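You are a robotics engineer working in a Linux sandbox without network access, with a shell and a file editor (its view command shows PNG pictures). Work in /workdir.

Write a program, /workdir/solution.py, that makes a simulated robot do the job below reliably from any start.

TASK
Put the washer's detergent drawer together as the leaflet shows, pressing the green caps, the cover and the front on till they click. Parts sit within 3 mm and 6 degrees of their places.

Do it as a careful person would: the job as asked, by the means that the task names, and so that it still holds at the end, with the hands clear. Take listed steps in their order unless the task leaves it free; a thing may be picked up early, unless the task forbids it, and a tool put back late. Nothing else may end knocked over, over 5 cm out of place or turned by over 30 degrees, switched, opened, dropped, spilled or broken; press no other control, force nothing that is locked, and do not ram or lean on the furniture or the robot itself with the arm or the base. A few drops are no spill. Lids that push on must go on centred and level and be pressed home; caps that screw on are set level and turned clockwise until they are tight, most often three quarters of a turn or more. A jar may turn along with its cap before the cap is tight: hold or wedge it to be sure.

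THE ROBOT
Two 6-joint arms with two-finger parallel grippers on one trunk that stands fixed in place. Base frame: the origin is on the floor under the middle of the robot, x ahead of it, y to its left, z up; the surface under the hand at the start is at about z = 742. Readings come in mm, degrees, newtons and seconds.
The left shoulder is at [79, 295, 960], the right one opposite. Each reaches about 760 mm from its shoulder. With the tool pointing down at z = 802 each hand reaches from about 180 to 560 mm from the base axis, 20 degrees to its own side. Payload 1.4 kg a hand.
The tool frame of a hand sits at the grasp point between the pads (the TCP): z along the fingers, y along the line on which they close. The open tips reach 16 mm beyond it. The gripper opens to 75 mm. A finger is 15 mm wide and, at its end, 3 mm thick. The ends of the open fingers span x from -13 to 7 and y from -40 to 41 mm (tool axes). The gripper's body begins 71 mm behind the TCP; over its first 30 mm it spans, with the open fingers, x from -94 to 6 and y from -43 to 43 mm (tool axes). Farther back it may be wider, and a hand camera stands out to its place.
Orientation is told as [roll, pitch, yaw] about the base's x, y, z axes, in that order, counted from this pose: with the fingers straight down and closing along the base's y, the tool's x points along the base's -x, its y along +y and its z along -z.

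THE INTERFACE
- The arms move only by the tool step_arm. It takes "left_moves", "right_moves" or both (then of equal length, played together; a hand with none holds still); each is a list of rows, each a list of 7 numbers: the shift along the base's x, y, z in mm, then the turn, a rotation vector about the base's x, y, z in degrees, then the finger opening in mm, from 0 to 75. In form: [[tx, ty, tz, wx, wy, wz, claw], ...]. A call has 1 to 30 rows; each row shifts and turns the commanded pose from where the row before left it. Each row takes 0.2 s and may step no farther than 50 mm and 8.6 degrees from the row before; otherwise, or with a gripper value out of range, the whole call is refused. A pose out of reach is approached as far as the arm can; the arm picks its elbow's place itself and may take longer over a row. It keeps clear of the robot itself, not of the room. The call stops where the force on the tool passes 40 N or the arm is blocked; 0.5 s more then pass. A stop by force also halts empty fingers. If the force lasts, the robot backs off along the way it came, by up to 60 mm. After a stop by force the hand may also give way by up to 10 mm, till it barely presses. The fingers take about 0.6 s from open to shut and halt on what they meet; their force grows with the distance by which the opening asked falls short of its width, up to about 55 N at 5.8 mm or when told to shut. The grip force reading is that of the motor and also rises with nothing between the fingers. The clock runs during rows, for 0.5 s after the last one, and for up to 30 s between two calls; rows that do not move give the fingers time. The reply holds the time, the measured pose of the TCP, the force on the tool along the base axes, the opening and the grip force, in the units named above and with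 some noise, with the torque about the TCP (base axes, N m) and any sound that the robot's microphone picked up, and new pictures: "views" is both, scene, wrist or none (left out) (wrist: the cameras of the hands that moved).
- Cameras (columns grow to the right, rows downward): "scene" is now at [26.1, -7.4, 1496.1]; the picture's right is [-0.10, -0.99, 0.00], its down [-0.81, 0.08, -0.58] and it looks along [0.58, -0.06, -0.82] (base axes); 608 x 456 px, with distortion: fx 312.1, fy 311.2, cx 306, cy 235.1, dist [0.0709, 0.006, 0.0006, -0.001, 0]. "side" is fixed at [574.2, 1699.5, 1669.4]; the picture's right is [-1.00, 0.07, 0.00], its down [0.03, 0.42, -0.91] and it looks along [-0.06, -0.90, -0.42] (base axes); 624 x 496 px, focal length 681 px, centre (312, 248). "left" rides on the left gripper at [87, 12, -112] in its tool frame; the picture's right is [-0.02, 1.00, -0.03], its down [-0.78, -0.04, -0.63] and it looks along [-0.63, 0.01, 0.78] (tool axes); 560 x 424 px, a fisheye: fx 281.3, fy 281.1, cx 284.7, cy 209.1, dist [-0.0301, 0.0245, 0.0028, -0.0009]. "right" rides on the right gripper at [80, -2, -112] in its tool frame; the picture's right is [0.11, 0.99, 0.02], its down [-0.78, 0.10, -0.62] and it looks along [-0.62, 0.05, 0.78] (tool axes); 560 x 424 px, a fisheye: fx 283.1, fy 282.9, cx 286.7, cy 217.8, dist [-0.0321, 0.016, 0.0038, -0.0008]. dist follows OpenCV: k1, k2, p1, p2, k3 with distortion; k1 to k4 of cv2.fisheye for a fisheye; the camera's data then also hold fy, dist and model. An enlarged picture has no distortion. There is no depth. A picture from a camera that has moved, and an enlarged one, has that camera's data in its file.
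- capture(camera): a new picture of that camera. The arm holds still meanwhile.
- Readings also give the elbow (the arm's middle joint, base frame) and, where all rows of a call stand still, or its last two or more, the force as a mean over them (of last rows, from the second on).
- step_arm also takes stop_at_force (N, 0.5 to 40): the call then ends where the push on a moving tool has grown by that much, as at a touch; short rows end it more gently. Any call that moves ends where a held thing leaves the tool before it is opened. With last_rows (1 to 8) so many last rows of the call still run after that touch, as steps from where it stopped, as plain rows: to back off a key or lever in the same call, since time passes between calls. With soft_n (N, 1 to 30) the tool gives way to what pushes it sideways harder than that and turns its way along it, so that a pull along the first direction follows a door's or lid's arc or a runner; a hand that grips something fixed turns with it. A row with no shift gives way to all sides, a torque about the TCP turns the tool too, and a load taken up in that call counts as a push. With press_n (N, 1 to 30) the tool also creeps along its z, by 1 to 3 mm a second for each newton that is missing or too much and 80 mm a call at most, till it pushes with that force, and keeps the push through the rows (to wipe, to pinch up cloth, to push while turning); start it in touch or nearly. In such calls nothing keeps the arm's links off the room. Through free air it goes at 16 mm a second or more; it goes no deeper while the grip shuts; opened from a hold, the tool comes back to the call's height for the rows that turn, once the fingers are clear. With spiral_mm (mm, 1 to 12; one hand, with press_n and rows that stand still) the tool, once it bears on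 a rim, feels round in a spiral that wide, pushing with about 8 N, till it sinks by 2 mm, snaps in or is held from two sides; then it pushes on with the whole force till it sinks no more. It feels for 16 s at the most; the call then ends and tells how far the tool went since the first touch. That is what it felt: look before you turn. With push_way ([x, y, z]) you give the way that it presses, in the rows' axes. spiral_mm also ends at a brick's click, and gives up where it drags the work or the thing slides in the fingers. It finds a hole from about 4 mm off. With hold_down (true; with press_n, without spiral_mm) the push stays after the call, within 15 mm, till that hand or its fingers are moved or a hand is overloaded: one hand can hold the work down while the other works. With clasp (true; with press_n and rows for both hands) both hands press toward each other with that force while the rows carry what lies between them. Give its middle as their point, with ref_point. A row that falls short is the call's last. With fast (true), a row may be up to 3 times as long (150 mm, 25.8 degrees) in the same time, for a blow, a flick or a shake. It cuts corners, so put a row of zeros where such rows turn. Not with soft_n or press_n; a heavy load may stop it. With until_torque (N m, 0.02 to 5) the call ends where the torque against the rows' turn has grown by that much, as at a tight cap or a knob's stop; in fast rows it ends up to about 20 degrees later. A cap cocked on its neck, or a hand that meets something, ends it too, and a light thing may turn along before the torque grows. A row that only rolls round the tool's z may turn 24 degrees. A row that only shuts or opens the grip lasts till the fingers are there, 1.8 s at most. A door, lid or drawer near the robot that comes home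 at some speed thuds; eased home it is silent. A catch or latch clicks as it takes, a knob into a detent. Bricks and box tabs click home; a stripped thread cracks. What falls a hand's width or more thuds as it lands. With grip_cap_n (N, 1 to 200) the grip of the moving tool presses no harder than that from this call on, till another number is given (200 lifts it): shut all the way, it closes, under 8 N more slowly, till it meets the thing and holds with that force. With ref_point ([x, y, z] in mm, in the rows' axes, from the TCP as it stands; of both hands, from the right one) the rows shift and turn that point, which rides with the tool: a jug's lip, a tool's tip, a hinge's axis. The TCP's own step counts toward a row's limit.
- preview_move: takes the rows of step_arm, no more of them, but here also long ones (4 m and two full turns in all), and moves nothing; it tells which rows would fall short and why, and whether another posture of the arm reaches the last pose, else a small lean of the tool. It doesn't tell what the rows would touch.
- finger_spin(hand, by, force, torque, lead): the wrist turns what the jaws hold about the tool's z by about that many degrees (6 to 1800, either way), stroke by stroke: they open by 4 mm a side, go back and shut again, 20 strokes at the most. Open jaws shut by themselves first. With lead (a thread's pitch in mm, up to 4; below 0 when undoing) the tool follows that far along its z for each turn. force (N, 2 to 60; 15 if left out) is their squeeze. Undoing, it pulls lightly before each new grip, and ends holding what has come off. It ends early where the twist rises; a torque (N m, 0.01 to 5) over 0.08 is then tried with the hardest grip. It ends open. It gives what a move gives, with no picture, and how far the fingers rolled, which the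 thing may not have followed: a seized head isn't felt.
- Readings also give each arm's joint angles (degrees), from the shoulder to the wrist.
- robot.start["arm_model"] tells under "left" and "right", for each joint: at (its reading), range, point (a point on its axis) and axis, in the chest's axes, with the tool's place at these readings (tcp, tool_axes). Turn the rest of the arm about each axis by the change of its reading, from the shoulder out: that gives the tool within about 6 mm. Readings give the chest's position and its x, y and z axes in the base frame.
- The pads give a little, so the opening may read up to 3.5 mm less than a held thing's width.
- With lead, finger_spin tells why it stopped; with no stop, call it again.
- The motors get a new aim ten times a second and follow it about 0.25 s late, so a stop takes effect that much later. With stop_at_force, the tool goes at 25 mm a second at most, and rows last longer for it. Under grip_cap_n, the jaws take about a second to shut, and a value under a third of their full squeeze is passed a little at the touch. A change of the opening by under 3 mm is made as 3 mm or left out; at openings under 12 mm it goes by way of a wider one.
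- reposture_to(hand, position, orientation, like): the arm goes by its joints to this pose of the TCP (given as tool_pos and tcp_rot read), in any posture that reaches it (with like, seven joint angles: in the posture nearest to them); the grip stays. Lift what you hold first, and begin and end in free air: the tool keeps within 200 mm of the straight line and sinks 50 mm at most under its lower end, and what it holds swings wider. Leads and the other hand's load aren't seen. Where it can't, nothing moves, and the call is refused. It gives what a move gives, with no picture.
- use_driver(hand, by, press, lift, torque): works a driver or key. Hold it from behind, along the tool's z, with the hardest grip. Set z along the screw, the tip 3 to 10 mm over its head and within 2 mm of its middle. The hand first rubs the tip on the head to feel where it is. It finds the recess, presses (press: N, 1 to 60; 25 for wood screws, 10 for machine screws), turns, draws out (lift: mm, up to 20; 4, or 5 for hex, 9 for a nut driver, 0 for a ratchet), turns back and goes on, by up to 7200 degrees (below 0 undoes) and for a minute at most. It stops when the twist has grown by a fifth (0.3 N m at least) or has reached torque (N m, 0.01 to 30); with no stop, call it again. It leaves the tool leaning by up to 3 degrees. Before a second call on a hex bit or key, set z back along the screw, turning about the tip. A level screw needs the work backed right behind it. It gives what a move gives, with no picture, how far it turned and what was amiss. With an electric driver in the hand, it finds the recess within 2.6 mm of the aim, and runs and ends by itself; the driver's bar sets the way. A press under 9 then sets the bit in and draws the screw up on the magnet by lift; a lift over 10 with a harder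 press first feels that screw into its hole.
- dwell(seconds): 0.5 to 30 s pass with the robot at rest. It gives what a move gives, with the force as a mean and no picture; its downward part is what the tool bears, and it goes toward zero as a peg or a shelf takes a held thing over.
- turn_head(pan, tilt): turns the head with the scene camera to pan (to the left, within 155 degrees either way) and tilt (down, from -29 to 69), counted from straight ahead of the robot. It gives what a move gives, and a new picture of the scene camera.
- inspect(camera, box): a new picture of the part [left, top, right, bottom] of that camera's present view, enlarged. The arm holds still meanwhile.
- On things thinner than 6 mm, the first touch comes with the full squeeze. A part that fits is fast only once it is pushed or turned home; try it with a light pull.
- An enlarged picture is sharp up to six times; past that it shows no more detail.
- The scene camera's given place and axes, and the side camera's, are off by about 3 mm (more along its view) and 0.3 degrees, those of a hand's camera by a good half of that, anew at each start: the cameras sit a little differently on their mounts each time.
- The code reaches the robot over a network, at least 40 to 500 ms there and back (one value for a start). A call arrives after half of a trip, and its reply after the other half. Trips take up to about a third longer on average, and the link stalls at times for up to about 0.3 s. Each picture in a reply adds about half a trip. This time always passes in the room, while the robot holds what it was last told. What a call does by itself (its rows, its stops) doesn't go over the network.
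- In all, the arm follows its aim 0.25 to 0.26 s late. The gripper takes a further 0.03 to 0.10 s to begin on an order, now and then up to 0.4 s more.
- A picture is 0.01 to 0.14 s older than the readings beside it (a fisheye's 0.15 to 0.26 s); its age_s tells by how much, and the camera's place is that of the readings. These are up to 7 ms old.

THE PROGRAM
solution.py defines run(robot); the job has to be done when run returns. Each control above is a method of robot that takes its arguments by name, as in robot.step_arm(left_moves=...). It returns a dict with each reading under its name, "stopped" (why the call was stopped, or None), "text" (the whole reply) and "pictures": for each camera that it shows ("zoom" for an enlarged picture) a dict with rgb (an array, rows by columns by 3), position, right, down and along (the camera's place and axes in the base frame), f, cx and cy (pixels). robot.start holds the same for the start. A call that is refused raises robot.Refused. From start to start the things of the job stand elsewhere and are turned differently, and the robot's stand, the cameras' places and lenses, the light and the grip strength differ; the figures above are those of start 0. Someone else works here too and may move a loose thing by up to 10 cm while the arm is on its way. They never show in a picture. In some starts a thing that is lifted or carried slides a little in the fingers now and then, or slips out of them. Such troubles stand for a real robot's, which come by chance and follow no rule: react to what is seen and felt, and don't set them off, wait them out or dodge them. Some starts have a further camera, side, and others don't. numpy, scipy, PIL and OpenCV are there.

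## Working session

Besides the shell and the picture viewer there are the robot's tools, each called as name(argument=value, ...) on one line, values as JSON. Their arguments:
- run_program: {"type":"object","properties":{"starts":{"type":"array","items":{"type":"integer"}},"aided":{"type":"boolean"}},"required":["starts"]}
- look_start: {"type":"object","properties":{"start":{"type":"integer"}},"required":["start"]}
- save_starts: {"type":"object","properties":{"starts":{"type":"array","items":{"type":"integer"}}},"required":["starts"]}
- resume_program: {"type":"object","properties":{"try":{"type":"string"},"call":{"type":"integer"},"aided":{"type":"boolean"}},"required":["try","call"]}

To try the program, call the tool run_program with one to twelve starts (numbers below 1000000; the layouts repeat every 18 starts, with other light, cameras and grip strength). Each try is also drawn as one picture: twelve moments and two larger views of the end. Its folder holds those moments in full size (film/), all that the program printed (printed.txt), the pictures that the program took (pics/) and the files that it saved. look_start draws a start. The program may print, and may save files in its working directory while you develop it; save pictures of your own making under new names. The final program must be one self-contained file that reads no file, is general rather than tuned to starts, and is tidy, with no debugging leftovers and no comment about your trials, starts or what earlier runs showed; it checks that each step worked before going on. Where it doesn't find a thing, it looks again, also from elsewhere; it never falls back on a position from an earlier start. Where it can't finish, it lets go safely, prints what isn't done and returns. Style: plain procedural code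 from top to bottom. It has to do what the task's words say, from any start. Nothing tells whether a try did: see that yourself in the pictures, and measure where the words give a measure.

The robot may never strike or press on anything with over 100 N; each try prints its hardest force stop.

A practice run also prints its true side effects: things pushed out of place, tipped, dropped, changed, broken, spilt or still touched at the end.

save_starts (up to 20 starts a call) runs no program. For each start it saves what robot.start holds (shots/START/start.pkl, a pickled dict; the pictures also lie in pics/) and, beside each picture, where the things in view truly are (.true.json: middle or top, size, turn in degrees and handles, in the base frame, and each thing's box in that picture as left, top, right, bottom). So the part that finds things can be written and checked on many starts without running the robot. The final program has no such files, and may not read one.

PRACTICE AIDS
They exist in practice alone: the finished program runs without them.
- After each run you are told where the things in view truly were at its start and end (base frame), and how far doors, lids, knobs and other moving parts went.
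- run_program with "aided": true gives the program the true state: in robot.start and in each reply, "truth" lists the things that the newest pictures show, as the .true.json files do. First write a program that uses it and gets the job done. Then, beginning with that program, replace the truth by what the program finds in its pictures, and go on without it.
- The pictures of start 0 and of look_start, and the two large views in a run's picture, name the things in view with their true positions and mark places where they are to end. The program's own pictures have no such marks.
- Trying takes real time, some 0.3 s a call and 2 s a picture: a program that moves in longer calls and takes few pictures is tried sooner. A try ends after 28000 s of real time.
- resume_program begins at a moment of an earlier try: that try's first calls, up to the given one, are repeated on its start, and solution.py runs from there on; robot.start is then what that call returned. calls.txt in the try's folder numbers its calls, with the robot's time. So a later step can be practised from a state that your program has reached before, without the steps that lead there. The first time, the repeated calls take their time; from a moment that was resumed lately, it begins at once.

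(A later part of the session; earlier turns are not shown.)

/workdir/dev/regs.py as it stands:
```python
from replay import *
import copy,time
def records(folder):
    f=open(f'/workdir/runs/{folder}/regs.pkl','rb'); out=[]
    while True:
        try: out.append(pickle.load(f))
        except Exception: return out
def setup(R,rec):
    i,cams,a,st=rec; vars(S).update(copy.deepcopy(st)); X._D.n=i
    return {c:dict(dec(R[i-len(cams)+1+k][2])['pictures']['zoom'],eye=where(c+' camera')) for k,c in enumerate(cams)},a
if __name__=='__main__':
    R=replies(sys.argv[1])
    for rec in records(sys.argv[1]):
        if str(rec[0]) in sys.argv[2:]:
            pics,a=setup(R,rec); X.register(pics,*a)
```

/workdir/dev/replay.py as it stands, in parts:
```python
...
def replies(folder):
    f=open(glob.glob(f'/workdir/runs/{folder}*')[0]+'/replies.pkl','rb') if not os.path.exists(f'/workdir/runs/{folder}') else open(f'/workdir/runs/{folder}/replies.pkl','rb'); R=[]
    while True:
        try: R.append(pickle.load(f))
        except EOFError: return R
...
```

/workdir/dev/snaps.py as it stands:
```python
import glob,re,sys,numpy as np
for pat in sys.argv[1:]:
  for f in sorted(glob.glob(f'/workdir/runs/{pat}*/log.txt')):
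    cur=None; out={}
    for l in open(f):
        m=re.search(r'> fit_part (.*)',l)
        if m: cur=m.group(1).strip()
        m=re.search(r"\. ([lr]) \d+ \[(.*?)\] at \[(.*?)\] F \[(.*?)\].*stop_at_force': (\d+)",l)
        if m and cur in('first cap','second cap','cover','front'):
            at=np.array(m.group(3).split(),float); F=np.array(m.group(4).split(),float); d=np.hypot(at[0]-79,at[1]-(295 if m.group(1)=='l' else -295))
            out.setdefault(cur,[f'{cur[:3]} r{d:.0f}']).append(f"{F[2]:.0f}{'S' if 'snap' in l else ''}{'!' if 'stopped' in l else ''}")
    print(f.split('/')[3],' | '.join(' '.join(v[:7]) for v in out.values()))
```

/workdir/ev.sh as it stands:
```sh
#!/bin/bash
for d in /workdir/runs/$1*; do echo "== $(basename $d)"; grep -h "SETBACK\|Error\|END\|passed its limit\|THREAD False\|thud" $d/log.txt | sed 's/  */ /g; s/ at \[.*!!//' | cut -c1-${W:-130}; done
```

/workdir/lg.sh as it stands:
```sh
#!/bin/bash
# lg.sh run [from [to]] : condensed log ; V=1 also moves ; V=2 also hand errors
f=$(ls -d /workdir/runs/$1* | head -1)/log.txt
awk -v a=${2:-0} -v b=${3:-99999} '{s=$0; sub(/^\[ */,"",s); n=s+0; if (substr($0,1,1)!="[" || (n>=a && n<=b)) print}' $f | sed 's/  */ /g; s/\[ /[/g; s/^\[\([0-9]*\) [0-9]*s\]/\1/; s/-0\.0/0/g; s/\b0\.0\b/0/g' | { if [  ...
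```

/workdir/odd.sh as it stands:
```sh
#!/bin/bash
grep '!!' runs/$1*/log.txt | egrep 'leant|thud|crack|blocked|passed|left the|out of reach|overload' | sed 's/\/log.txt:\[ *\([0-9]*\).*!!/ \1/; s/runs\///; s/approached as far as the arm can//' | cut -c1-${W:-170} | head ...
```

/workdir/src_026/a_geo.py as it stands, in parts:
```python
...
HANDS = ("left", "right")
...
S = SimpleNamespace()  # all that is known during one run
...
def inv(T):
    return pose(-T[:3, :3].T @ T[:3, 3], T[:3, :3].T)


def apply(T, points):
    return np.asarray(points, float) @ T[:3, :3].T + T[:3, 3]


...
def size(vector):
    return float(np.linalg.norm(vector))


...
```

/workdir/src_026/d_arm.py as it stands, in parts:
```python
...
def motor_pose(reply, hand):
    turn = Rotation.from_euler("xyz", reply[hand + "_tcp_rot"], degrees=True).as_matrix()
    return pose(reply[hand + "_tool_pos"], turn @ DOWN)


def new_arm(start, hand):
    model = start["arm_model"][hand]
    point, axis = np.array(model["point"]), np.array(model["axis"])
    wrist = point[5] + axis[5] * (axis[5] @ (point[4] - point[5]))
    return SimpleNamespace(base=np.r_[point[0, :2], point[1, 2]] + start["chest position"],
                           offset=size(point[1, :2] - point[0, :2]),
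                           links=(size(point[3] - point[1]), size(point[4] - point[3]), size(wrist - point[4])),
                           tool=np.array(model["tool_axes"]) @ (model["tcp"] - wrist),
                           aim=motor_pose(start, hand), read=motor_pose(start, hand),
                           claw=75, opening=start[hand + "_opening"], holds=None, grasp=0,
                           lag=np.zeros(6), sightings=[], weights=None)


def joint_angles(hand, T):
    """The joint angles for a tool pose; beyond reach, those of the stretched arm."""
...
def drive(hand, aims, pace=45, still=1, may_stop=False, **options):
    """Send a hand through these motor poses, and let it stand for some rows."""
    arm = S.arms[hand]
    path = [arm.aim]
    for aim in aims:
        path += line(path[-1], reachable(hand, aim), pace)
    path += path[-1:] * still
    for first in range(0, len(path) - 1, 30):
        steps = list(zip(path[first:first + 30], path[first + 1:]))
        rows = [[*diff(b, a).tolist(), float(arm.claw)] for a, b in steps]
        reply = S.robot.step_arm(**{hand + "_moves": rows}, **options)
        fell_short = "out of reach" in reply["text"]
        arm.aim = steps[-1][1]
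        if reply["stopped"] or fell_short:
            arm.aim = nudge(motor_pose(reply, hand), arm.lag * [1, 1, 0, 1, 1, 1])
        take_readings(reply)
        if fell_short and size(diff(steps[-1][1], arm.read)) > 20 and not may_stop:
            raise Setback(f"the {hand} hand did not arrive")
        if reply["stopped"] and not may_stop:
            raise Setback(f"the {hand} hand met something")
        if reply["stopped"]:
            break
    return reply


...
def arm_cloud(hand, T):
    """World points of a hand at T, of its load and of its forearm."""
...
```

run_program(starts=[87,90,91,92,93,94,96,97,98,99,101,102])

```text
start 87: the program ran to its end; ended at 701 s after 348 calls; force stops 0; side effects: none; picture: runs/026_start87/film.png
truly, at the start (base frame, mm): detergent drawer shell middle [535.0, -12.0, 766.0], turned 13.0 degrees; softener cup middle [511.0, 212.0, 768.0], turned 149.0 degrees; bleach cup middle [535.0, 287.0, 768.0], turned 138.0 degrees; liquid gate middle [517.0, -279.0, 776.0], turned 107.0 degrees; powder sieve middle [432.0, 197.0, 775.0], turned 85.0 degrees; siphon cap middle [449.0, 287.0, 772.0], turned 38.0 degrees; siphon cap middle [442.0, 238.0, 772.0], turned -100.0 degrees; cup cover middle [447.0, -282.0, 759.0], turned 78.0 degrees; drawer front middle [564.0, -281.0, 777.0], turned -92.0 degrees; grey cup tray middle [487.0, 241.0, 751.0], turned -94.0 degrees; grey panel tray middle [500.0, -279.0, 750.0], turned -92.0 degrees
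truly, at the end (base frame, mm): detergent drawer shell middle [336.0, 2.0, 766.0], turned 46.0 degrees; softener cup middle [277.0, 26.0, 768.0], turned 46.0 degrees; bleach cup middle [314.0, 64.0, 768.0], turned 46.0 degrees; liquid gate middle [357.0, -18.0, 776.0], turned -134.0 degrees; powder sieve middle [377.0, -37.0, 775.0], turned 124.0 degrees; siphon cap middle [307.0, 71.0, 779.0], turned -13.0 degrees; siphon cap middle [270.0, 33.0, 779.0], turned -133.0 degrees; cup cover middle [294.0, 43.0, 796.0], turned 46.0 degrees; drawer front middle [403.0, -62.0, 775.0], turned 46.0 degrees; carousel arm middle [408.0, 524.0, 577.0], turned -86.0 degrees; green t-shirt middle [571.0, 543.0, 777.0], its own corners (two of the hem, then the upper outer ends) [[491.0, 554.0, 745.0], [568.0, 566.0, 743.0], [580.0, 443.0, 743.0], [518.0, 620.0, 745.0]], the middle of its top edge [659.0, 483.0, 744.0], 17% lying open
calls 348 cpu 175s wall 1294s

start 90: the program ran to its end; ended at 778 s after 385 calls; force stops 0; side effects: none; picture: runs/026_start90/film.png
truly, at the start (base frame, mm): detergent drawer shell middle [538.0, -44.0, 766.0], turned 30.0 degrees; softener cup middle [568.0, 172.0, 768.0], turned -103.0 degrees; bleach cup middle [562.0, 258.0, 768.0], turned 11.0 degrees; liquid gate middle [553.0, -319.0, 776.0], turned 126.0 degrees; powder sieve middle [496.0, 151.0, 775.0], turned 165.0 degrees; siphon cap middle [489.0, 261.0, 773.0], turned -180.0 degrees; siphon cap middle [474.0, 238.0, 773.0], turned 101.0 degrees; cup cover middle [503.0, -352.0, 759.0], turned 126.0 degrees; drawer front middle [597.0, -297.0, 778.0], turned -54.0 degrees; grey panel tray middle [558.0, -322.0, 750.0], turned -53.0 degrees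; green t-shirt middle [577.0, 506.0, 777.0], its own corners (two of the hem, then the upper outer ends) [[497.0, 507.0, 745.0], [572.0, 529.0, 743.0], [599.0, 408.0, 743.0], [514.0, 576.0, 745.0]], the middle of its top edge [672.0, 458.0, 744.0], 17% lying open
truly, at the end (base frame, mm): detergent drawer shell middle [341.0, 3.0, 766.0], turned 44.0 degrees; softener cup middle [282.0, 29.0, 768.0], turned 44.0 degrees; bleach cup middle [321.0, 67.0, 768.0], turned 45.0 degrees; liquid gate middle [362.0, -17.0, 776.0], turned -136.0 degrees; powder sieve middle [382.0, -39.0, 775.0], turned 172.0 degrees; siphon cap middle [314.0, 74.0, 780.0], turned 145.0 degrees; siphon cap middle [275.0, 36.0, 780.0], turned 17.0 degrees; cup cover middle [299.0, 46.0, 797.0], turned 45.0 degrees; drawer front middle [407.0, -65.0, 775.0], turned 44.0 degrees; green t-shirt middle [577.0, 506.0, 777.0], its own corners (two of the hem, then the upper outer ends) [[497.0, 507.0, 745.0], [572.0, 529.0, 743.0], [599.0, 408.0, 743.0], [514.0, 576.0, 745.0]], the middle of its top edge [672.0, 458.0, 744.0], 17% lying open
calls 385 cpu 208s wall 1440s

start 91: the program ran to its end; ended at 796 s after 367 calls; force stops 0; side effects: none; picture: runs/026_start91/film.png
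truly, at the start (base frame, mm): detergent drawer shell middle [543.0, -11.0, 766.0], turned 74.0 degrees; softener cup middle [537.0, 239.0, 768.0], turned 80.0 degrees; bleach cup middle [536.0, 327.0, 768.0], turned 63.0 degrees; liquid gate middle [604.0, -218.0, 776.0], turned 87.0 degrees; powder sieve middle [453.0, 220.0, 775.0], turned 11.0 degrees; siphon cap middle [450.0, 331.0, 773.0], turned -39.0 degrees; siphon cap middle [486.0, 290.0, 773.0], turned -72.0 degrees; cup cover middle [547.0, -208.0, 759.0], turned 96.0 degrees; drawer front middle [653.0, -220.0, 778.0], turned -93.0 degrees; green t-shirt middle [573.0, 569.0, 777.0], its own corners (two of the hem, then the upper outer ends) [[493.0, 569.0, 745.0], [567.0, 591.0, 743.0], [596.0, 471.0, 742.0], [509.0, 638.0, 744.0]], the middle of its top edge [669.0, 522.0, 743.0], 17% lying open; grey panel tray middle [586.0, -217.0, 749.0], turned -93.0 degrees; grey cup tray middle [514.0, 278.0, 750.0], turned -95.0 degrees
truly, at the end (base frame, mm): detergent drawer shell middle [340.0, 3.0, 766.0], turned 47.0 degrees; softener cup middle [279.0, 25.0, 768.0], turned 47.0 degrees; bleach cup middle [317.0, 66.0, 768.0], turned 47.0 degrees; liquid gate middle [363.0, -18.0, 776.0], turned -133.0 degrees; powder sieve middle [385.0, -38.0, 775.0], turned 89.0 degrees; siphon cap middle [310.0, 73.0, 780.0], turned -76.0 degrees; siphon cap middle [272.0, 32.0, 780.0], turned -143.0 degrees; cup cover middle [296.0, 44.0, 797.0], turned 48.0 degrees; drawer front middle [411.0, -63.0, 775.0], turned 47.0 degrees
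calls 367 cpu 180s wall 1441s

start 92: the program ran to its end; ended at 1028 s after 470 calls; force stops 0; side effects: none; picture: runs/026_start92/film.png
truly, at the start (base frame, mm): detergent drawer shell middle [548.0, 109.0, 773.0], turned 92.0 degrees; softener cup middle [511.0, 271.0, 775.0], turned 155.0 degrees; bleach cup middle [487.0, 357.0, 775.0], turned -140.0 degrees; liquid gate middle [467.0, -189.0, 783.0], turned 91.0 degrees; powder sieve middle [439.0, 246.0, 782.0], turned -169.0 degrees; siphon cap middle [405.0, 376.0, 780.0], turned 52.0 degrees; siphon cap middle [430.0, 338.0, 780.0], turned 59.0 degrees; cup cover middle [394.0, -208.0, 766.0], turned 97.0 degrees; drawer front middle [496.0, -188.0, 785.0], turned -84.0 degrees; grey cup tray middle [474.0, 307.0, 758.0], turned -86.0 degrees; grey panel tray middle [450.0, -189.0, 757.0], turned -89.0 degrees
truly, at the end (base frame, mm): detergent drawer shell middle [334.0, 26.0, 773.0], turned -136.0 degrees; softener cup middle [393.0, 1.0, 775.0], turned -135.0 degrees; bleach cup middle [354.0, -37.0, 775.0], turned -135.0 degrees; liquid gate middle [314.0, 47.0, 783.0], turned 44.0 degrees; powder sieve middle [293.0, 68.0, 782.0], turned 150.0 degrees; siphon cap middle [361.0, -43.0, 787.0], turned -2.0 degrees; siphon cap middle [399.0, -6.0, 787.0], turned 17.0 degrees; cup cover middle [375.0, -15.0, 803.0], turned -135.0 degrees; drawer front middle [268.0, 93.0, 782.0], turned -135.0 degrees; carousel arm middle [346.0, 611.0, 586.0], turned -92.0 degrees; grey cup tray middle [474.0, 307.0, 758.0], turned -86.0 degrees; carousel arm middle [379.0, 610.0, 586.0], turned -92.0 degrees; green t-shirt middle [544.0, 634.0, 784.0], its own corners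 (two of the hem, then the upper outer ends) [[464.0, 640.0, 752.0], [540.0, 656.0, 751.0], [559.0, 535.0, 750.0], [486.0, 707.0, 752.0]], the middle of its top edge [636.0, 579.0, 751.0], 17% lying open; carousel arm middle [411.0, 609.0, 586.0], turned -92.0 degrees
calls 470 cpu 198s wall 1691s

start 93: the program ran to its end; ended at 872 s after 384 calls; force stops 0; side effects: none; picture: runs/026_start93/film.png
truly, at the start (base frame, mm): detergent drawer shell middle [607.0, -43.0, 766.0], turned -99.0 degrees; softener cup middle [510.0, 245.0, 768.0], turned 85.0 degrees; bleach cup middle [556.0, 309.0, 768.0], turned -122.0 degrees; liquid gate middle [565.0, -257.0, 776.0], turned -61.0 degrees; powder sieve middle [444.0, 260.0, 775.0], turned 31.0 degrees; siphon cap middle [474.0, 362.0, 773.0], turned 141.0 degrees; siphon cap middle [463.0, 296.0, 773.0], turned -51.0 degrees; cup cover middle [522.0, -284.0, 759.0], turned -69.0 degrees; drawer front middle [633.0, -268.0, 778.0], turned -82.0 degrees; grey panel tray middle [569.0, -277.0, 750.0], turned -82.0 degrees; green t-shirt middle [584.0, 598.0, 777.0], its own corners (two of the hem, then the upper outer ends) [[503.0, 600.0, 745.0], [578.0, 620.0, 744.0], [605.0, 500.0, 743.0], [522.0, 668.0, 745.0]], the middle of its top edge [679.0, 549.0, 744.0], 17% lying open; grey cup tray middle [507.0, 275.0, 751.0], turned -110.0 degrees; carousel arm middle [396.0, 607.0, 578.0], turned -88.0 degrees
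truly, at the end (base frame, mm): detergent drawer shell middle [357.0, 1.0, 766.0], turned -135.0 degrees; softener cup middle [415.0, -23.0, 768.0], turned -135.0 degrees; bleach cup middle [377.0, -61.0, 768.0], turned -135.0 degrees; liquid gate middle [337.0, 21.0, 776.0], turned 45.0 degrees; powder sieve middle [316.0, 42.0, 775.0], turned -78.0 degrees; siphon cap middle [384.0, -67.0, 779.0], turned -1.0 degrees; siphon cap middle [422.0, -29.0, 779.0], turned 1.0 degrees; cup cover middle [398.0, -40.0, 796.0], turned -135.0 degrees; drawer front middle [291.0, 66.0, 775.0], turned -135.0 degrees; carousel arm middle [396.0, 607.0, 578.0], turned -88.0 degrees
calls 384 cpu 184s wall 1424s

start 94: the program ran to its end; ended at 903 s after 368 calls; force stops 0; side effects: none; picture: runs/026_start94/film.png
truly, at the start (base frame, mm): detergent drawer shell middle [506.0, 29.0, 758.0], turned 96.0 degrees; softener cup middle [539.0, 174.0, 760.0], turned 96.0 degrees; bleach cup middle [559.0, 257.0, 760.0], turned 24.0 degrees; liquid gate middle [602.0, -226.0, 767.0], turned -106.0 degrees; powder sieve middle [469.0, 180.0, 766.0], turned 34.0 degrees; siphon cap middle [468.0, 295.0, 764.0], turned -68.0 degrees; siphon cap middle [481.0, 245.0, 764.0], turned -134.0 degrees; cup cover middle [530.0, -243.0, 750.0], turned 96.0 degrees; drawer front middle [649.0, -218.0, 769.0], turned -80.0 degrees; green t-shirt middle [518.0, 544.0, 768.0], its own corners (two of the hem, then the upper outer ends) [[438.0, 541.0, 736.0], [512.0, 566.0, 735.0], [546.0, 448.0, 734.0], [452.0, 610.0, 736.0]], the middle of its top edge [616.0, 501.0, 735.0], 17% lying open; grey panel tray middle [584.0, -229.0, 741.0], turned -80.0 degrees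; carousel arm middle [326.0, 526.0, 570.0], turned -86.0 degrees; carousel arm middle [359.0, 528.0, 570.0], turned -86.0 degrees; carousel arm middle [392.0, 530.0, 570.0], turned -86.0 degrees; carousel arm middle [425.0, 532.0, 570.0], turned -86.0 degrees; carousel arm middle [457.0, 535.0, 570.0], turned -86.0 degrees
truly, at the end (base frame, mm): detergent drawer shell middle [332.0, 1.0, 758.0], turned -134.0 degrees; softener cup middle [391.0, -24.0, 760.0], turned -134.0 degrees; bleach cup middle [353.0, -63.0, 760.0], turned -134.0 degrees; liquid gate middle [310.0, 21.0, 767.0], turned 46.0 degrees; powder sieve middle [289.0, 42.0, 766.0], turned 4.0 degrees; siphon cap middle [398.0, -30.0, 771.0], turned 166.0 degrees; siphon cap middle [360.0, -69.0, 771.0], turned -64.0 degrees; cup cover middle [374.0, -41.0, 788.0], turned -135.0 degrees; drawer front middle [264.0, 67.0, 766.0], turned -134.0 degrees; carousel arm middle [326.0, 526.0, 570.0], turned -86.0 degrees; green t-shirt middle [518.0, 544.0, 768.0], its own corners (two of the hem, then the upper outer ends) [[438.0, 541.0, 736.0], [512.0, 566.0, 735.0], [546.0, 448.0, 734.0], [452.0, 610.0, 736.0]], the middle of its top edge [616.0, 501.0, 735.0], 17% lying open; carousel arm middle [359.0, 528.0, 570.0], turned -86.0 degrees; carousel arm middle [392.0, 530.0, 570.0], turned -86.0 degrees
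calls 368 cpu 189s wall 1493s

start 96: the program ran to its end; ended at 731 s after 364 calls; force stops 0; side effects: none; picture: runs/026_start96/film.png
truly, at the start (base frame, mm): detergent drawer shell middle [531.0, 60.0, 760.0], turned -173.0 degrees; softener cup middle [578.0, 233.0, 762.0], turned 108.0 degrees; bleach cup middle [539.0, 298.0, 762.0], turned -10.0 degrees; liquid gate middle [487.0, -186.0, 770.0], turned 89.0 degrees; powder sieve middle [482.0, 208.0, 769.0], turned -85.0 degrees; siphon cap middle [457.0, 308.0, 767.0], turned -163.0 degrees; siphon cap middle [477.0, 254.0, 767.0], turned 179.0 degrees; cup cover middle [435.0, -208.0, 753.0], turned 97.0 degrees; drawer front middle [548.0, -188.0, 772.0], turned -91.0 degrees; grey cup tray middle [526.0, 270.0, 745.0], turned -81.0 degrees; grey panel tray middle [483.0, -187.0, 744.0], turned -91.0 degrees
truly, at the end (base frame, mm): detergent drawer shell middle [330.0, 16.0, 760.0], turned -135.0 degrees; softener cup middle [389.0, -8.0, 762.0], turned -135.0 degrees; bleach cup middle [351.0, -46.0, 762.0], turned -135.0 degrees; liquid gate middle [310.0, 37.0, 770.0], turned 45.0 degrees; powder sieve middle [289.0, 58.0, 769.0], turned -123.0 degrees; siphon cap middle [358.0, -53.0, 774.0], turned -174.0 degrees; siphon cap middle [396.0, -14.0, 774.0], turned 176.0 degrees; cup cover middle [372.0, -25.0, 790.0], turned -134.0 degrees; drawer front middle [264.0, 82.0, 769.0], turned -135.0 degrees
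calls 364 cpu 165s wall 1306s

start 97: the program ran to its end; ended at 729 s after 369 calls; force stops 0; side effects: none; picture: runs/026_start97/film.png
truly, at the start (base frame, mm): detergent drawer shell middle [535.0, 68.0, 763.0], turned -7.0 degrees; softener cup middle [547.0, 233.0, 765.0], turned 0.0 degrees; bleach cup middle [572.0, 313.0, 765.0], turned -18.0 degrees; liquid gate middle [552.0, -184.0, 773.0], turned 102.0 degrees; powder sieve middle [463.0, 263.0, 772.0], turned 58.0 degrees; siphon cap middle [493.0, 356.0, 770.0], turned -1.0 degrees; siphon cap middle [464.0, 322.0, 770.0], turned 26.0 degrees; cup cover middle [499.0, -194.0, 756.0], turned 101.0 degrees; drawer front middle [611.0, -182.0, 775.0], turned -76.0 degrees; grey cup tray middle [517.0, 275.0, 747.0], turned -103.0 degrees; grey panel tray middle [547.0, -198.0, 746.0], turned -76.0 degrees
truly, at the end (base frame, mm): detergent drawer shell middle [315.0, 31.0, 763.0], turned 45.0 degrees; softener cup middle [255.0, 57.0, 765.0], turned 45.0 degrees; bleach cup middle [294.0, 95.0, 765.0], turned 45.0 degrees; liquid gate middle [336.0, 10.0, 773.0], turned 45.0 degrees; powder sieve middle [356.0, -11.0, 772.0], turned 20.0 degrees; siphon cap middle [287.0, 102.0, 777.0], turned -12.0 degrees; siphon cap middle [248.0, 64.0, 777.0], turned -22.0 degrees; cup cover middle [272.0, 74.0, 794.0], turned 45.0 degrees; drawer front middle [382.0, -37.0, 772.0], turned 45.0 degrees; carousel arm middle [373.0, 594.0, 576.0], turned -90.0 degrees; green t-shirt middle [551.0, 604.0, 774.0], its own corners (two of the hem, then the upper outer ends) [[471.0, 605.0, 742.0], [546.0, 626.0, 740.0], [572.0, 506.0, 740.0], [489.0, 674.0, 741.0]], the middle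 of its top edge [646.0, 555.0, 740.0], 17% lying open
calls 369 cpu 196s wall 1356s

start 98: the program ran to its end; ended at 996 s after 435 calls; force stops 0; side effects: none; picture: runs/026_start98/film.png
truly, at the start (base frame, mm): detergent drawer shell middle [517.0, 34.0, 772.0], turned 179.0 degrees; softener cup middle [571.0, 203.0, 774.0], turned -101.0 degrees; bleach cup middle [588.0, 285.0, 774.0], turned -91.0 degrees; liquid gate middle [605.0, -202.0, 782.0], turned -69.0 degrees; powder sieve middle [490.0, 202.0, 781.0], turned -1.0 degrees; siphon cap middle [503.0, 332.0, 779.0], turned -151.0 degrees; siphon cap middle [517.0, 267.0, 779.0], turned -116.0 degrees; cup cover middle [544.0, -207.0, 765.0], turned -81.0 degrees; drawer front middle [659.0, -218.0, 784.0], turned -96.0 degrees; grey cup tray middle [541.0, 255.0, 757.0], turned -95.0 degrees; green t-shirt middle [537.0, 585.0, 783.0], its own corners (two of the hem, then the upper outer ends) [[457.0, 580.0, 751.0], [530.0, 606.0, 749.0], [566.0, 489.0, 749.0], [469.0, 649.0, 750.0]], the middle of its top edge [635.0, 543.0, 749.0], 17% lying open; grey panel tray middle [593.0, -212.0, 756.0], turned -96.0 degrees
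truly, at the end (base frame, mm): detergent drawer shell middle [344.0, 2.0, 772.0], turned 45.0 degrees; softener cup middle [284.0, 27.0, 774.0], turned 45.0 degrees; bleach cup middle [323.0, 66.0, 774.0], turned 45.0 degrees; liquid gate middle [365.0, -19.0, 782.0], turned -135.0 degrees; powder sieve middle [386.0, -39.0, 781.0], turned -106.0 degrees; siphon cap middle [316.0, 73.0, 786.0], turned 157.0 degrees; siphon cap middle [277.0, 34.0, 786.0], turned -116.0 degrees; cup cover middle [301.0, 44.0, 803.0], turned 45.0 degrees; drawer front middle [412.0, -65.0, 781.0], turned 45.0 degrees; green t-shirt middle [537.0, 585.0, 783.0], its own corners (two of the hem, then the upper outer ends) [[457.0, 580.0, 751.0], [530.0, 606.0, 749.0], [566.0, 489.0, 749.0], [469.0, 649.0, 750.0]], the middle of its top edge [635.0, 543.0, 749.0], 17% lying open
calls 435 cpu 238s wall 1637s

start 99: the program ran to its end; ended at 873 s after 364 calls; force stops 0; side effects: none; picture: runs/026_start99/film.png
truly, at the start (base frame, mm): detergent drawer shell middle [518.0, -97.0, 770.0], turned -7.0 degrees; softener cup middle [538.0, 125.0, 772.0], turned 168.0 degrees; bleach cup middle [552.0, 205.0, 772.0], turned -173.0 degrees; liquid gate middle [460.0, -352.0, 779.0], turned 86.0 degrees; powder sieve middle [473.0, 141.0, 779.0], turned 72.0 degrees; siphon cap middle [487.0, 225.0, 776.0], turned -47.0 degrees; siphon cap middle [494.0, 194.0, 776.0], turned -178.0 degrees; cup cover middle [391.0, -365.0, 763.0], turned 78.0 degrees; drawer front middle [506.0, -355.0, 781.0], turned -94.0 degrees; grey panel tray middle [443.0, -350.0, 754.0], turned -94.0 degrees; green t-shirt middle [606.0, 503.0, 782.0], its own corners (two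 of the hem, then the upper outer ends) [[528.0, 517.0, 750.0], [605.0, 526.0, 748.0], [612.0, 403.0, 747.0], [556.0, 582.0, 749.0]], the middle of its top edge [693.0, 440.0, 748.0], 17% lying open; carousel arm middle [418.0, 504.0, 582.0], turned -89.0 degrees; carousel arm middle [450.0, 505.0, 582.0], turned -89.0 degrees; grey cup tray middle [517.0, 184.0, 755.0], turned -105.0 degrees; carousel arm middle [481.0, 506.0, 582.0], turned -89.0 degrees
truly, at the end (base frame, mm): detergent drawer shell middle [344.0, 2.0, 770.0], turned 45.0 degrees; softener cup middle [287.0, 25.0, 772.0], turned 45.0 degrees; bleach cup middle [325.0, 63.0, 772.0], turned 45.0 degrees; liquid gate middle [364.0, -19.0, 779.0], turned -135.0 degrees; powder sieve middle [385.0, -39.0, 779.0], turned -12.0 degrees; siphon cap middle [318.0, 70.0, 783.0], turned -90.0 degrees; siphon cap middle [281.0, 32.0, 783.0], turned 149.0 degrees; cup cover middle [304.0, 43.0, 799.0], turned 45.0 degrees; drawer front middle [409.0, -63.0, 779.0], turned 45.0 degrees; grey panel tray middle [440.0, -350.0, 754.0], turned -95.0 degrees; carousel arm middle [418.0, 504.0, 582.0], turned -89.0 degrees
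calls 364 cpu 173s wall 1439s

start 101: the program ran to its end; ended at 806 s after 363 calls; force stops 0; side effects: none; picture: runs/026_start101/film.png
truly, at the start (base frame, mm): detergent drawer shell middle [454.0, 86.0, 757.0], turned 144.0 degrees; softener cup middle [526.0, 249.0, 759.0], turned -143.0 degrees; bleach cup middle [566.0, 324.0, 759.0], turned -154.0 degrees; liquid gate middle [505.0, -183.0, 767.0], turned 31.0 degrees; powder sieve middle [457.0, 279.0, 766.0], turned -97.0 degrees; siphon cap middle [490.0, 352.0, 764.0], turned -102.0 degrees; siphon cap middle [476.0, 326.0, 764.0], turned -69.0 degrees; cup cover middle [489.0, -122.0, 750.0], turned -167.0 degrees; drawer front middle [530.0, -224.0, 769.0], turned -149.0 degrees; grey cup tray middle [515.0, 298.0, 742.0], turned -106.0 degrees; grey panel tray middle [496.0, -169.0, 741.0], turned -149.0 degrees
truly, at the end (base frame, mm): detergent drawer shell middle [337.0, -5.0, 757.0], turned -136.0 degrees; softener cup middle [395.0, -30.0, 759.0], turned -136.0 degrees; bleach cup middle [357.0, -67.0, 759.0], turned -136.0 degrees; liquid gate middle [317.0, 16.0, 767.0], turned 44.0 degrees; powder sieve middle [297.0, 37.0, 766.0], turned -140.0 degrees; siphon cap middle [363.0, -74.0, 771.0], turned 124.0 degrees; siphon cap middle [401.0, -37.0, 771.0], turned -75.0 degrees; cup cover middle [377.0, -47.0, 787.0], turned -136.0 degrees; drawer front middle [273.0, 62.0, 766.0], turned -136.0 degrees
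calls 363 cpu 153s wall 1313s

start 102: the program ran to its end; ended at 794 s after 353 calls; force stops 0; side effects: none; picture: runs/026_start102/film.png
truly, at the start (base frame, mm): detergent drawer shell middle [545.0, 95.0, 765.0], turned 130.0 degrees; softener cup middle [494.0, 265.0, 767.0], turned -73.0 degrees; bleach cup middle [495.0, 349.0, 767.0], turned 43.0 degrees; liquid gate middle [555.0, -227.0, 775.0], turned 98.0 degrees; powder sieve middle [401.0, 246.0, 774.0], turned -175.0 degrees; siphon cap middle [409.0, 340.0, 772.0], turned -62.0 degrees; siphon cap middle [426.0, 299.0, 772.0], turned -20.0 degrees; cup cover middle [494.0, -225.0, 758.0], turned -75.0 degrees; drawer front middle [615.0, -202.0, 777.0], turned -77.0 degrees; green t-shirt middle [469.0, 631.0, 776.0], its own corners (two of the hem, then the upper outer ends) [[389.0, 626.0, 744.0], [462.0, 653.0, 742.0], [499.0, 535.0, 741.0], [402.0, 696.0, 743.0]], the middle of its top edge [568.0, 590.0, 742.0], 17% lying open; grey panel tray middle [550.0, -217.0, 748.0], turned -77.0 degrees; grey cup tray middle [459.0, 306.0, 749.0], turned -91.0 degrees; carousel arm middle [279.0, 587.0, 579.0], turned -83.0 degrees
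truly, at the end (base frame, mm): detergent drawer shell middle [325.0, 8.0, 765.0], turned 46.0 degrees; softener cup middle [265.0, 32.0, 767.0], turned 46.0 degrees; bleach cup middle [302.0, 72.0, 767.0], turned 46.0 degrees; liquid gate middle [347.0, -12.0, 775.0], turned -133.0 degrees; powder sieve middle [369.0, -33.0, 774.0], turned 76.0 degrees; siphon cap middle [295.0, 79.0, 779.0], turned -112.0 degrees; siphon cap middle [258.0, 39.0, 779.0], turned -73.0 degrees; cup cover middle [282.0, 50.0, 796.0], turned 47.0 degrees; drawer front middle [395.0, -58.0, 774.0], turned 46.0 degrees; green t-shirt middle [469.0, 631.0, 776.0], its own corners (two of the hem, then the upper outer ends) [[389.0, 626.0, 744.0], [462.0, 653.0, 742.0], [499.0, 535.0, 741.0], [402.0, 696.0, 743.0]], the middle of its top edge [568.0, 590.0, 742.0], 17% lying open; carousel arm middle [279.0, 587.0, 579.0], turned -83.0 degrees; carousel arm middle [314.0, 592.0, 579.0], turned -83.0 degrees; carousel arm middle [349.0, 596.0, 579.0], turned -83.0 degrees; carousel arm middle [384.0, 600.0, 579.0], turned -83.0 degrees; grey cup tray middle [459.0, 306.0, 749.0], turned -91.0 degrees
calls 353 cpu 187s wall 1416s
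```

```bash
cd /workdir && ls dev/inject* ; ./ev.sh 026; python3 dev/snaps.py 026; ./odd.sh 026 | head -20
```

```text
dev/inject_old.txt
== 026_start101
[363 806s] END cpu 153s wall 1313s
== 026_start102
[353 794s] END cpu 187s wall 1416s
== 026_start87
[348 701s] END cpu 175s wall 1294s
== 026_start90
[ 81 226s] SETBACK fit_part the softener cup had to be set down for a new grip
[385 778s] END cpu 208s wall 1440s
== 026_start91
[367 796s] END cpu 180s wall 1441s
== 026_start92
[250 552s] THREAD False 17 [-0.1 -4.4 18.2 -0.7] [-0.1 -4.4 18.2 -0.7] [-0.1 -4.4 18.2 -0.7] [-0.1 -4.4 18.2 -0.7] [-0.1 -4.4 18.2
[271 608s] THREAD False 17 [ 2.4 -33.4 5.9 -0.3] [ 2.1 -32.4 3.0 0.1] [ 1.3 -31.8 1.6 -0.0] [ 1.0 -31.4 0.7 0.1] [ 1.0 -31.4 0.7 0
[293 669s] THREAD False 17 [ 17.3 -54.6 5.9 -0.1] [ 17.2 -53.9 5.7 0.0] [ 17.6 -53.7 5.4 -0.1] [ 18.1 -53.3 5.0 0.0] [ 18.1 -53.2 
[294 670s] SETBACK drive the right hand did not arrive
[295 671s] SETBACK drive the left hand did not arrive
[329 753s] SETBACK drive the left hand met something
[392 875s] SETBACK drive the right hand did not arrive
[470 1028s] END cpu 198s wall 1691s
== 026_start93
[259 579s] SETBACK drive the sieve slipped out of the fingers
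[384 872s] END cpu 184s wall 1424s
== 026_start94
[368 902s] END cpu 189s wall 1493s
== 026_start96
[364 731s] END cpu 165s wall 1306s
== 026_start97
[ 54 172s] SETBACK drive the shell slipped out of the fingers
[369 729s] END cpu 196s wall 1356s
== 026_start98
[ 41 156s] SETBACK pick the shell is not where it was expected
[ 94 292s] SETBACK fit_part the softener cup had to be set down for a new grip
[159 427s] SETBACK fit_part the bleach cup had to be set down for a new grip
[309 718s] SETBACK pick the arms are in each other's way
[435 996s] END cpu 238s wall 1637s
== 026_start99
[364 873s] END cpu 173s wall 1439s
026_start101 fir r468 1! 16S | sec r471 2! 16S | cov r388 -1S! | fro r414 2S!
026_start102 fir r312 -0S! | sec r308 1! 2S! | cov r407 -0S! | fro r399 0S!
026_start87 fir r328 0S! | sec r322 0S! | cov r408 1S! | fro r400 0S!
026_start90 fir r340 2! 2S! | sec r329 1! 2S! | cov r411 0S! | fro r402 0S!
026_start91 fir r324 0S! | sec r321 2! 1S! | cov r413 3S! | fro r405 12S
026_start92 fir r453 0! 16S | sec r454 0! 14S | cov r410 -0! 1S! | fro r429 -1S!
026_start93 fir r478 9 16S | sec r471 1S! | cov r409 -1S! | fro r420 -0S!
026_start94 fir r450 1! 17S | sec r461 0! 18S | cov r387 -0S! | fro r407 9S
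026_start96 fir r445 1! 16S | sec r448 10 14S | cov r413 1! 0S! | fro r439 0S!
026_start97 fir r287 -0! 2S! | sec r282 1S! | cov r424 1S! | fro r402 -0S!
026_start98 fir r337 2! 2S! | sec r329 1S! | cov r428 1! 1S! | fro r410 0S!
026_start99 fir r331 1S! | sec r326 -0S! | cov r417 1! -0S! | fro r407 2S!
026_start92 228 left hand out of reach, : row 1 (row 1: the arm would meet the other arm; short by 3.0 mm and 1.0 degrees)
026_start92 231 right hand out of reach, : row 2 (row 2: the arm would meet the other arm; short by 5.0 mm and 1.0 degrees)
026_start92 234 right hand out of reach, : row 1 (row 1: the arm would meet the other arm; short by 6.0 mm and 1.0 degrees)
026_start92 235 right hand out of reach, : row 1 (row 1: the arm would meet the other arm; short by 7.0 mm and 1.0 degrees)
026_start92 236 right hand out of reach, : row 1 (row 1: the arm would meet the other arm; short by 5.0 mm and 0.0 degrees)
026_start92 237 right hand out of reach, : row 1 (row 1: the arm would meet the other arm; short by 6.0 mm and 0.0 degrees)
026_start92 238 right hand out of reach, : row 1 (row 1: the arm would meet the other arm; short by 6.0 mm and 0.0 degrees)
026_start92 294 right hand out of reach, : row 4 (row 4: the arm would meet the other arm; short by 3.0 mm and 0.0 degrees)
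026_start92 295 left hand out of reach, : row 1 (row 1: the arm would meet the other arm; short by 5.0 mm and 1.0 degrees)
026_start92 329 stopped in row 30 (left hand): the arm was blocked (arm near the other arm); the commanded pose is now the measured one
026_start92 392 right hand out of reach, : row 5 (row 5: the arm would meet the other arm; short by 8.0 mm and 1.0 degrees)
026_start93 259 stopped in row 19 (left hand): the held thing left the tool; the commanded pose is now the measured one
026_start97 54 stopped in row 4 (left hand): the held thing left the tool; the commanded pose is now the measured one
```

```bash
cd /workdir && V=1 W=210 ./lg.sh 026_start92 222 240 | grep -v "^[0-9]* \(shell\|bleach\)"; echo ...;  V=1 W=210 ./lg.sh 026_start92 293 332 | grep -v "^[0-9]* \(shell\|bleach\)" | grep "!!\|plan_watch\|SETBACK\| 30 \|>"; echo ...; V=1 W=210 ./lg.sh 026_start92 386 398 | grep "!!\|plan_watch\|SETBACK\| \. \|>\|PLAN"; grep -c "meet the other arm\|near the other arm" runs/02[0-6]*/log.txt | grep -v ":0"
```

```text
222 . r 4 [0 0 0] at [393.8 -206.9 782.7] F [1.3 -0.9 1.4] o 3.7 59.4 {'grip_cap_n': 200} 
223 . r 6 [-0.2 0.6 24.5] at [391.5 -207.2 801.5] F [-0.8 -0.5 -0.9] o 3.7 59.6 
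224 REG ['right'] {'cover': 0.93} (0.2s)
224 cover [392.7 -207.7 775.5 0.7 0.6 97.9] moved [0 -0.1 -1.7 0 0 -0.1]
224 > insert cover
225 . r 30 [-5.0 179.5 60.1] at [387.4 -27.3 866.9] F [1.5 -0.7 1.1] o 3.7 60.1 
226 . r 4 [-2.7 8.8 -10.2] at [386.1 -18.2 858.9] F [0 0.2 -0.3] o 3.7 60.0 
226 plan_watch (array([470.3, 135.7, 908.8]), array([-9.5, 22.2, 89.5, 40.4, 45.8, 53.5])) (0.8s)
227 . l 30 [325.3 -389.1 -32.1] at [477.0 129.9 917.1] F [-1.5 0.7 -0.4] o 74.5 0.1 
228 . l 3 [-0.5 -4.2 -0.2] at [477.0 130.0 917.1] F [-1.0 0.2 0.1] o 74.5 0.1 !! left hand out of reach, approached as far as the arm can: row 1 (row 1: the arm would meet the other arm; short by 3.0 mm and 1.0
230 REG ['left', 'right'] {'shell': 0.79, 'cover': 0.81} (3.8s)
230 cover [384.8 -15.5 830.3 1.1 0 -137.3] moved [0 0.1 0 0.4 0.2 0.2] VS SEAT [2.7 4.4 39.1 0.9 0.2 -1.1]
231 . r 3 [-0.1 2.8 -9.5] at [385.0 -17.7 852.4] F [-2.9 -3.2 -0.9] o 3.7 59.6 !! right hand out of reach, approached as far as the arm can: row 2 (row 2: the arm would meet the other arm; short by 5.0 mm and 1
233 REG ['left', 'right'] {'shell': 0.8, 'cover': 0.83} (1.7s)
233 cover [383.9 -15.1 823.9 0.9 0 -136.9] moved [0 0 -0.1 0.1 0 0] VS SEAT [3.2 3.5 32.6 0.7 0.3 -0.7]
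234 . r 3 [0.2 4.4 -10.8] at [385.1 -17.7 852.5] F [-2.0 -2.3 -0.1] o 3.7 59.9 !! right hand out of reach, approached as far as the arm can: row 1 (row 1: the arm would meet the other arm; short by 6.0 mm and 1
235 . r 3 [0.1 4.4 -13.5] at [385.1 -17.7 852.5] F [-2.4 -2.0 -0.2] o 3.7 59.7 !! right hand out of reach, approached as far as the arm can: row 1 (row 1: the arm would meet the other arm; short by 7.0 mm and 1
236 . r 4 [0.1 4.4 -15.8] at [385.1 -17.7 852.5] F [-1.9 -2.0 -0.3] o 3.7 60.3 !! right hand out of reach, approached as far as the arm can: row 1 (row 1: the arm would meet the other arm; short by 5.0 mm and 0
237 . r 4 [0.1 4.4 -16.7] at [385.1 -17.7 852.5] F [-1.3 -1.8 0.3] o 3.7 60.1 !! right hand out of reach, approached as far as the arm can: row 1 (row 1: the arm would meet the other arm; short by 6.0 mm and 0 
238 . r 4 [0.1 4.4 -17.2] at [385.1 -17.7 852.5] F [-1.0 -1.0 -0.5] o 3.7 59.9 !! right hand out of reach, approached as far as the arm can: row 1 (row 1: the arm would meet the other arm; short by 6.0 mm and 0
239 . r 21 [0.2 4.5 -24.7] at [385.1 -17.7 852.5] F [-1.9 -1.5 -1.1] o 3.7 59.6 
240 . r 9 [0 0 0] at [385.1 -17.7 852.5] F [-0.4 -1.1 -0.1] o 3.7 60.2 
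...
294 . r 8 [5.2 1.2 30.3] at [386.0 -25.2 834.8] F [-0.7 -3.0 6.4] o 3.7 59.9 !! right hand out of reach, approached as far as the arm can: row 4 (row 4: the arm would meet the other arm; short by 3.0 mm and 0 d
294 SETBACK drive the right hand did not arrive
294 > locate shell
295 . l 30 [-322.9 388.9 32.7] at [477.0 130.0 917.0] F [-0.5 0.8 -0.2] o 74.5 0 !! left hand out of reach, approached as far as the arm can: row 1 (row 1: the arm would meet the other arm; short by 5.0 mm and 
295 SETBACK drive the left hand did not arrive
297 . r 30 [-15.6 -335.1 37.5] at [358.5 -352.0 854.5] F [6.0 -0.3 -1.2] o 3.7 60.1 
299 . l 30 [-349.2 356.6 35.8] at [152.2 519.0 947.4] F [1.7 0.9 -0.4] o 74.5 0.1 
304 > fit_part cover
304 > move_shell
304 > pick shell
305 . l 30 [180.4 -569.6 -87.1] at [331.1 -51.4 863.2] F [3.5 -5.8 0.4] o 74.5 0.2 
317 > set_down shell 30
322 > release left 18.4
324 > locate shell 4
325 . l 30 [-59.5 519.2 119.9] at [245.0 491.3 945.9] F [-0.9 -1.7 -0.5] o 18.4 0.1 
327 > insert cover
328 plan_watch (array([468.3, 131.7, 909.1]), array([-10.1, 21.8, 90.1, 39.6, 45.5, 52.8])) (0.6s)
329 . l 30 [323.2 -393.0 -32.8] at [477.7 137.0 918.3] F [0.5 -0.2 -1.1] o 75.1 0 !! stopped in row 30 (left hand): the arm was blocked (arm near the other arm); the commanded pose is now the measured one
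329 SETBACK drive the left hand met something
329 > locate shell
330 . l 30 [-323.1 382.4 31.5] at [156.0 519.9 949.2] F [0.5 0.7 -0.2] o 75.1 0.1 
332 . r 30 [-63.0 -281.8 17.3] at [325.4 -303.6 868.9] F [1.5 1.1 0.3] o 3.7 59.4 
...
387 . l 13 [0.1 0.3 -44.1] at [299.3 50.8 816.3] F [0.3 -1.2 0.9] o 13.3 40.8 {'stop_at_force': 14} !! stopped in row 11 (left hand)
387 lower -> 0.44147380066863207
387 > release left 25
388 . l 4 [0 0 0] at [299.0 50.7 815.7] F [0.1 -1.6 0.8] o 25.2 0.1 {'grip_cap_n': 200} 
389 . l 7 [-0.3 0.1 34.5] at [299.3 51.1 844.3] F [1.0 -0.5 -0.9] o 25.2 0 
391 > fit_part gate
391 PLAN right cost 4 lean 0 w 3 pick 4/23 put 0/13 end [317.9 47.7 753.6 0.3 -0.1 -135.6]
391 > pick gate
392 . r 14 [239.6 -61.4 -98.0] at [304.5 -139.6 936.3] F [-4.5 -2.7 -3.7] o 74.5 0 !! right hand out of reach, approached as far as the arm can: row 5 (row 5: the arm would meet the other arm; short by 8.0 mm a
392 SETBACK drive the right hand did not arrive
392 > locate shell
393 . r 30 [-152.5 -381.6 13.7] at [154.0 -521.0 949.0] F [0 0.6 -0.1] o 74.5 0.1 
394 . r 1 [0 0 0] at [154.0 -520.9 949.0] F [0.3 -0.5 -0.7] o 74.5 0 
395 . l 30 [-144.5 470.4 99.2] at [156.0 522.0 946.1] F [1.1 1.6 -1.0] o 25.2 0.1 
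396 . l 1 [0 0 0] at [156.0 522.0 946.1] F [0.4 1.0 0] o 25.2 0 
397 > locate gate
398 > fit_part gate
398 PLAN right cost 2 lean 0 w 3 pick 2/23 put 0/13 end [318.7 46.4 753.3 0.3 -0.1 -136.0]
398 > pick gate
runs/025_start84/log.txt:1
runs/026_start92/log.txt:11
```

```bash
cd /workdir && cat > dev/gaps.py <<'E'
from regs import *
import glob
def parts(h,T,op):
    S.arms[h].opening=op; S.arms[h].holds=None
    c=arm_cloud(h,T); return c
def info(r):
    Ts={h:motor_pose(r,h) for h in HANDS}; cs={h:parts(h,Ts[h],r[h+'_opening']) for h in HANDS}
    d,i=cKDTree(cs['right']).query(cs['left']); k=d.argmin()
    return d[k], apply(inv(Ts['left']),cs['left'][k]), k>=len(cs['left'])-64, apply(inv(Ts['right']),cs['right'][i[k]]), i[k]>=len(cs['right'])-64, joint_angles('left',Ts['left']), joint_angles('right',Ts['right'])
res=[]
for d in sorted(glob.glob('/workdir/runs/01[6-9]_*')+glob.glob('/workdir/runs/02[02456]_*')):
    f=d.split('/')[-1]; R=replies(f); st=R[0][2]
    if 'arm_model' not in st: continue
    S.arms={h:new_arm(st,h) for h in HANDS}; m=(1e9,); n=0; lastb=-9
    for i,(nm,k,r) in enumerate(R):
        if nm!='step_arm': continue
        bad='other arm' in r['text']
        if not bad and size(np.subtract(r['left_tool_pos'],r['right_tool_pos']))>330: continue
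        x=info(r)
        if bad and i>lastb+3 and n<4: print('BAD',f,i,round(x[0]),*x[1:]); n+=1
        if bad: lastb=i
        if not bad and x[0]<m[0]: m=(x[0],i,*x[1:5])
    if not n: res.append((m[0],f,m))
for g,f,m in sorted(res,key=lambda x:x[0])[:10]: print('ok',f,round(g),*m[1:])
print([round(x[0]) for x in sorted(res,key=lambda x:x[0])])
E
cd dev && python3 gaps.py | sed 's/  */ /g; s/\[ /[/g'; ls ../runs/026_start92/film; grep -n "^ *2[2-9][0-9]\b" ../runs/026_start92/calls.txt | head -3
```

```text
BAD 017_start32 203 61 [-94.0 -72.5 -62.0] False [-0.4 22.9 -194.1] True [-5.6 21.5 81.8 74.8 43.7 79.5] [53.0 44.4 60.7 77.5 0.7 100.8]
BAD 017_start32 215 60 [-94.0 -72.5 -62.0] False [-16.3 27.7 -215.1] False [-5.4 21.5 81.9 74.8 43.6 79.9] [54.4 45.7 62.7 75.1 0.8 102.3]
BAD 017_start32 286 56 [-84.3 -57.9 -230.0] True [-94.0 72.0 -62.0] False [-42.3 50.8 51.1 79.6 3.1 0.9] [11.7 48.6 33.5 92.0 -38.2 -71.9]
BAD 018_start30 194 64 [-94.0 -72.5 -62.0] False [-44.0 -37.7 -187.3] False [-4.0 -6.0 113.1 46.8 31.0 37.6] [61.7 39.2 67.8 73.7 1.2 -75.9]
BAD 018_start33 191 70 [-94.0 -72.0 -62.0] False [-17.4 26.6 -187.3] False [-10.6 21.4 81.1 66.4 40.2 71.4] [49.1 37.7 71.0 71.7 0.2 97.6]
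BAD 018_start36 249 56 [-94.0 -72.5 -78.0] False [13.7 35.7 -226.2] True [-10.4 9.1 98.5 48.3 38.9 48.9] [49.6 37.9 71.3 71.1 -1.2 92.2]
BAD 018_start38 198 51 [-94.0 -44.0 -71.0] False [-5.3 -37.5 14.3] False [-38.0 18.7 89.4 67.1 -4.4 -3.4] [29.5 21.0 70.0 78.0 -40.9 -73.3]
BAD 025_start84 181 65 [-82.4 0.0 -201.2] False [-94.0 72.5 -62.0] False [-48.9 36.7 70.3 82.6 1.6 -5.9] [15.4 38.0 58.5 83.3 -51.2 -90.4]
BAD 026_start92 228 61 [-94.0 -72.0 -62.0] False [-44.0 -36.1 -157.6] False [-11.6 19.3 92.1 35.5 41.4 55.1] [46.4 39.9 64.5 76.6 -0.8 -89.3]
BAD 026_start92 294 63 [-94.0 -72.0 -62.0] False [-44.0 -37.7 -187.3] False [-11.6 19.3 92.1 35.4 41.4 55.1] [45.8 41.1 68.2 73.0 -0.7 -93.0]
BAD 026_start92 329 64 [-94.0 -72.5 -62.0] False [-44.0 -36.9 -173.4] False [-10.9 18.9 91.9 36.3 40.6 54.2] [47.1 39.7 67.0 74.2 2.4 -89.4]
BAD 026_start92 392 53 [-80.1 -50.4 -224.0] True [-94.0 -25.0 -71.0] False [-48.1 27.6 87.6 60.4 -3.7 1.5] [26.7 4.2 95.9 78.5 -26.0 -85.5]
ok 018_start31 25 288 [-94.0 72.5 -62.0] False [-35.8 53.4 -241.6] True
ok 026_start96 31 318 [-94.0 72.5 -62.0] False [-72.9 58.5 -224.1] True
ok 018_start39 35 280 [-94.0 72.5 -62.0] False [-41.8 55.8 -240.5] True
ok 024_start78 36 319 [-94.0 -72.0 -62.0] False [-79.7 54.2 -232.3] True
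ok 024_start80 39 341 [-101.7 34.0 -236.1] True [-100.3 77.8 -258.8] True
ok 020_start58 44 247 [-5.3 -39.9 14.3] False [-94.0 44.0 -88.0] False
ok 017_start30 45 195 [-94.0 42.0 -62.0] False [-11.2 41.0 8.0] False
ok 024_start74 49 277 [-94.0 -72.5 -62.0] False [100.0 22.0 -121.0] False
ok 020_start55 50 93 [-13.4 58.7 -256.9] True [-94.0 72.5 -62.0] False
ok 025_start85 50 339 [-94.0 72.5 -62.0] False [-76.4 57.0 -227.5] True
[25, 31, 35, 36, 39, 44, 45, 49, 50, 50, 51, 53, 54, 54, 54, 54, 55, 55, 55, 56, 58, 58, 59, 60, 60, 60, 60, 61, 61, 62, 62, 62, 63, 63, 63, 64, 64, 64, 65, 66, 66, 66, 66, 67, 67, 67, 67, 68, 68, 68, 68, 68, 69, 70, 71, 71, 72, 72, 72, 72, 73, 73, 73, 74, 76, 80, 83, 121]
00_0s.png
01_48s.png
02_92s.png
03_150s.png
04_204s.png
05_262s.png
06_328s.png
07_415s.png
08_514s.png
09_680s.png
10_847s.png
11_1028s.png
220:220 475.6 s step_arm
221:221 476.6 s step_arm
222:222 478.1 s step_arm
```

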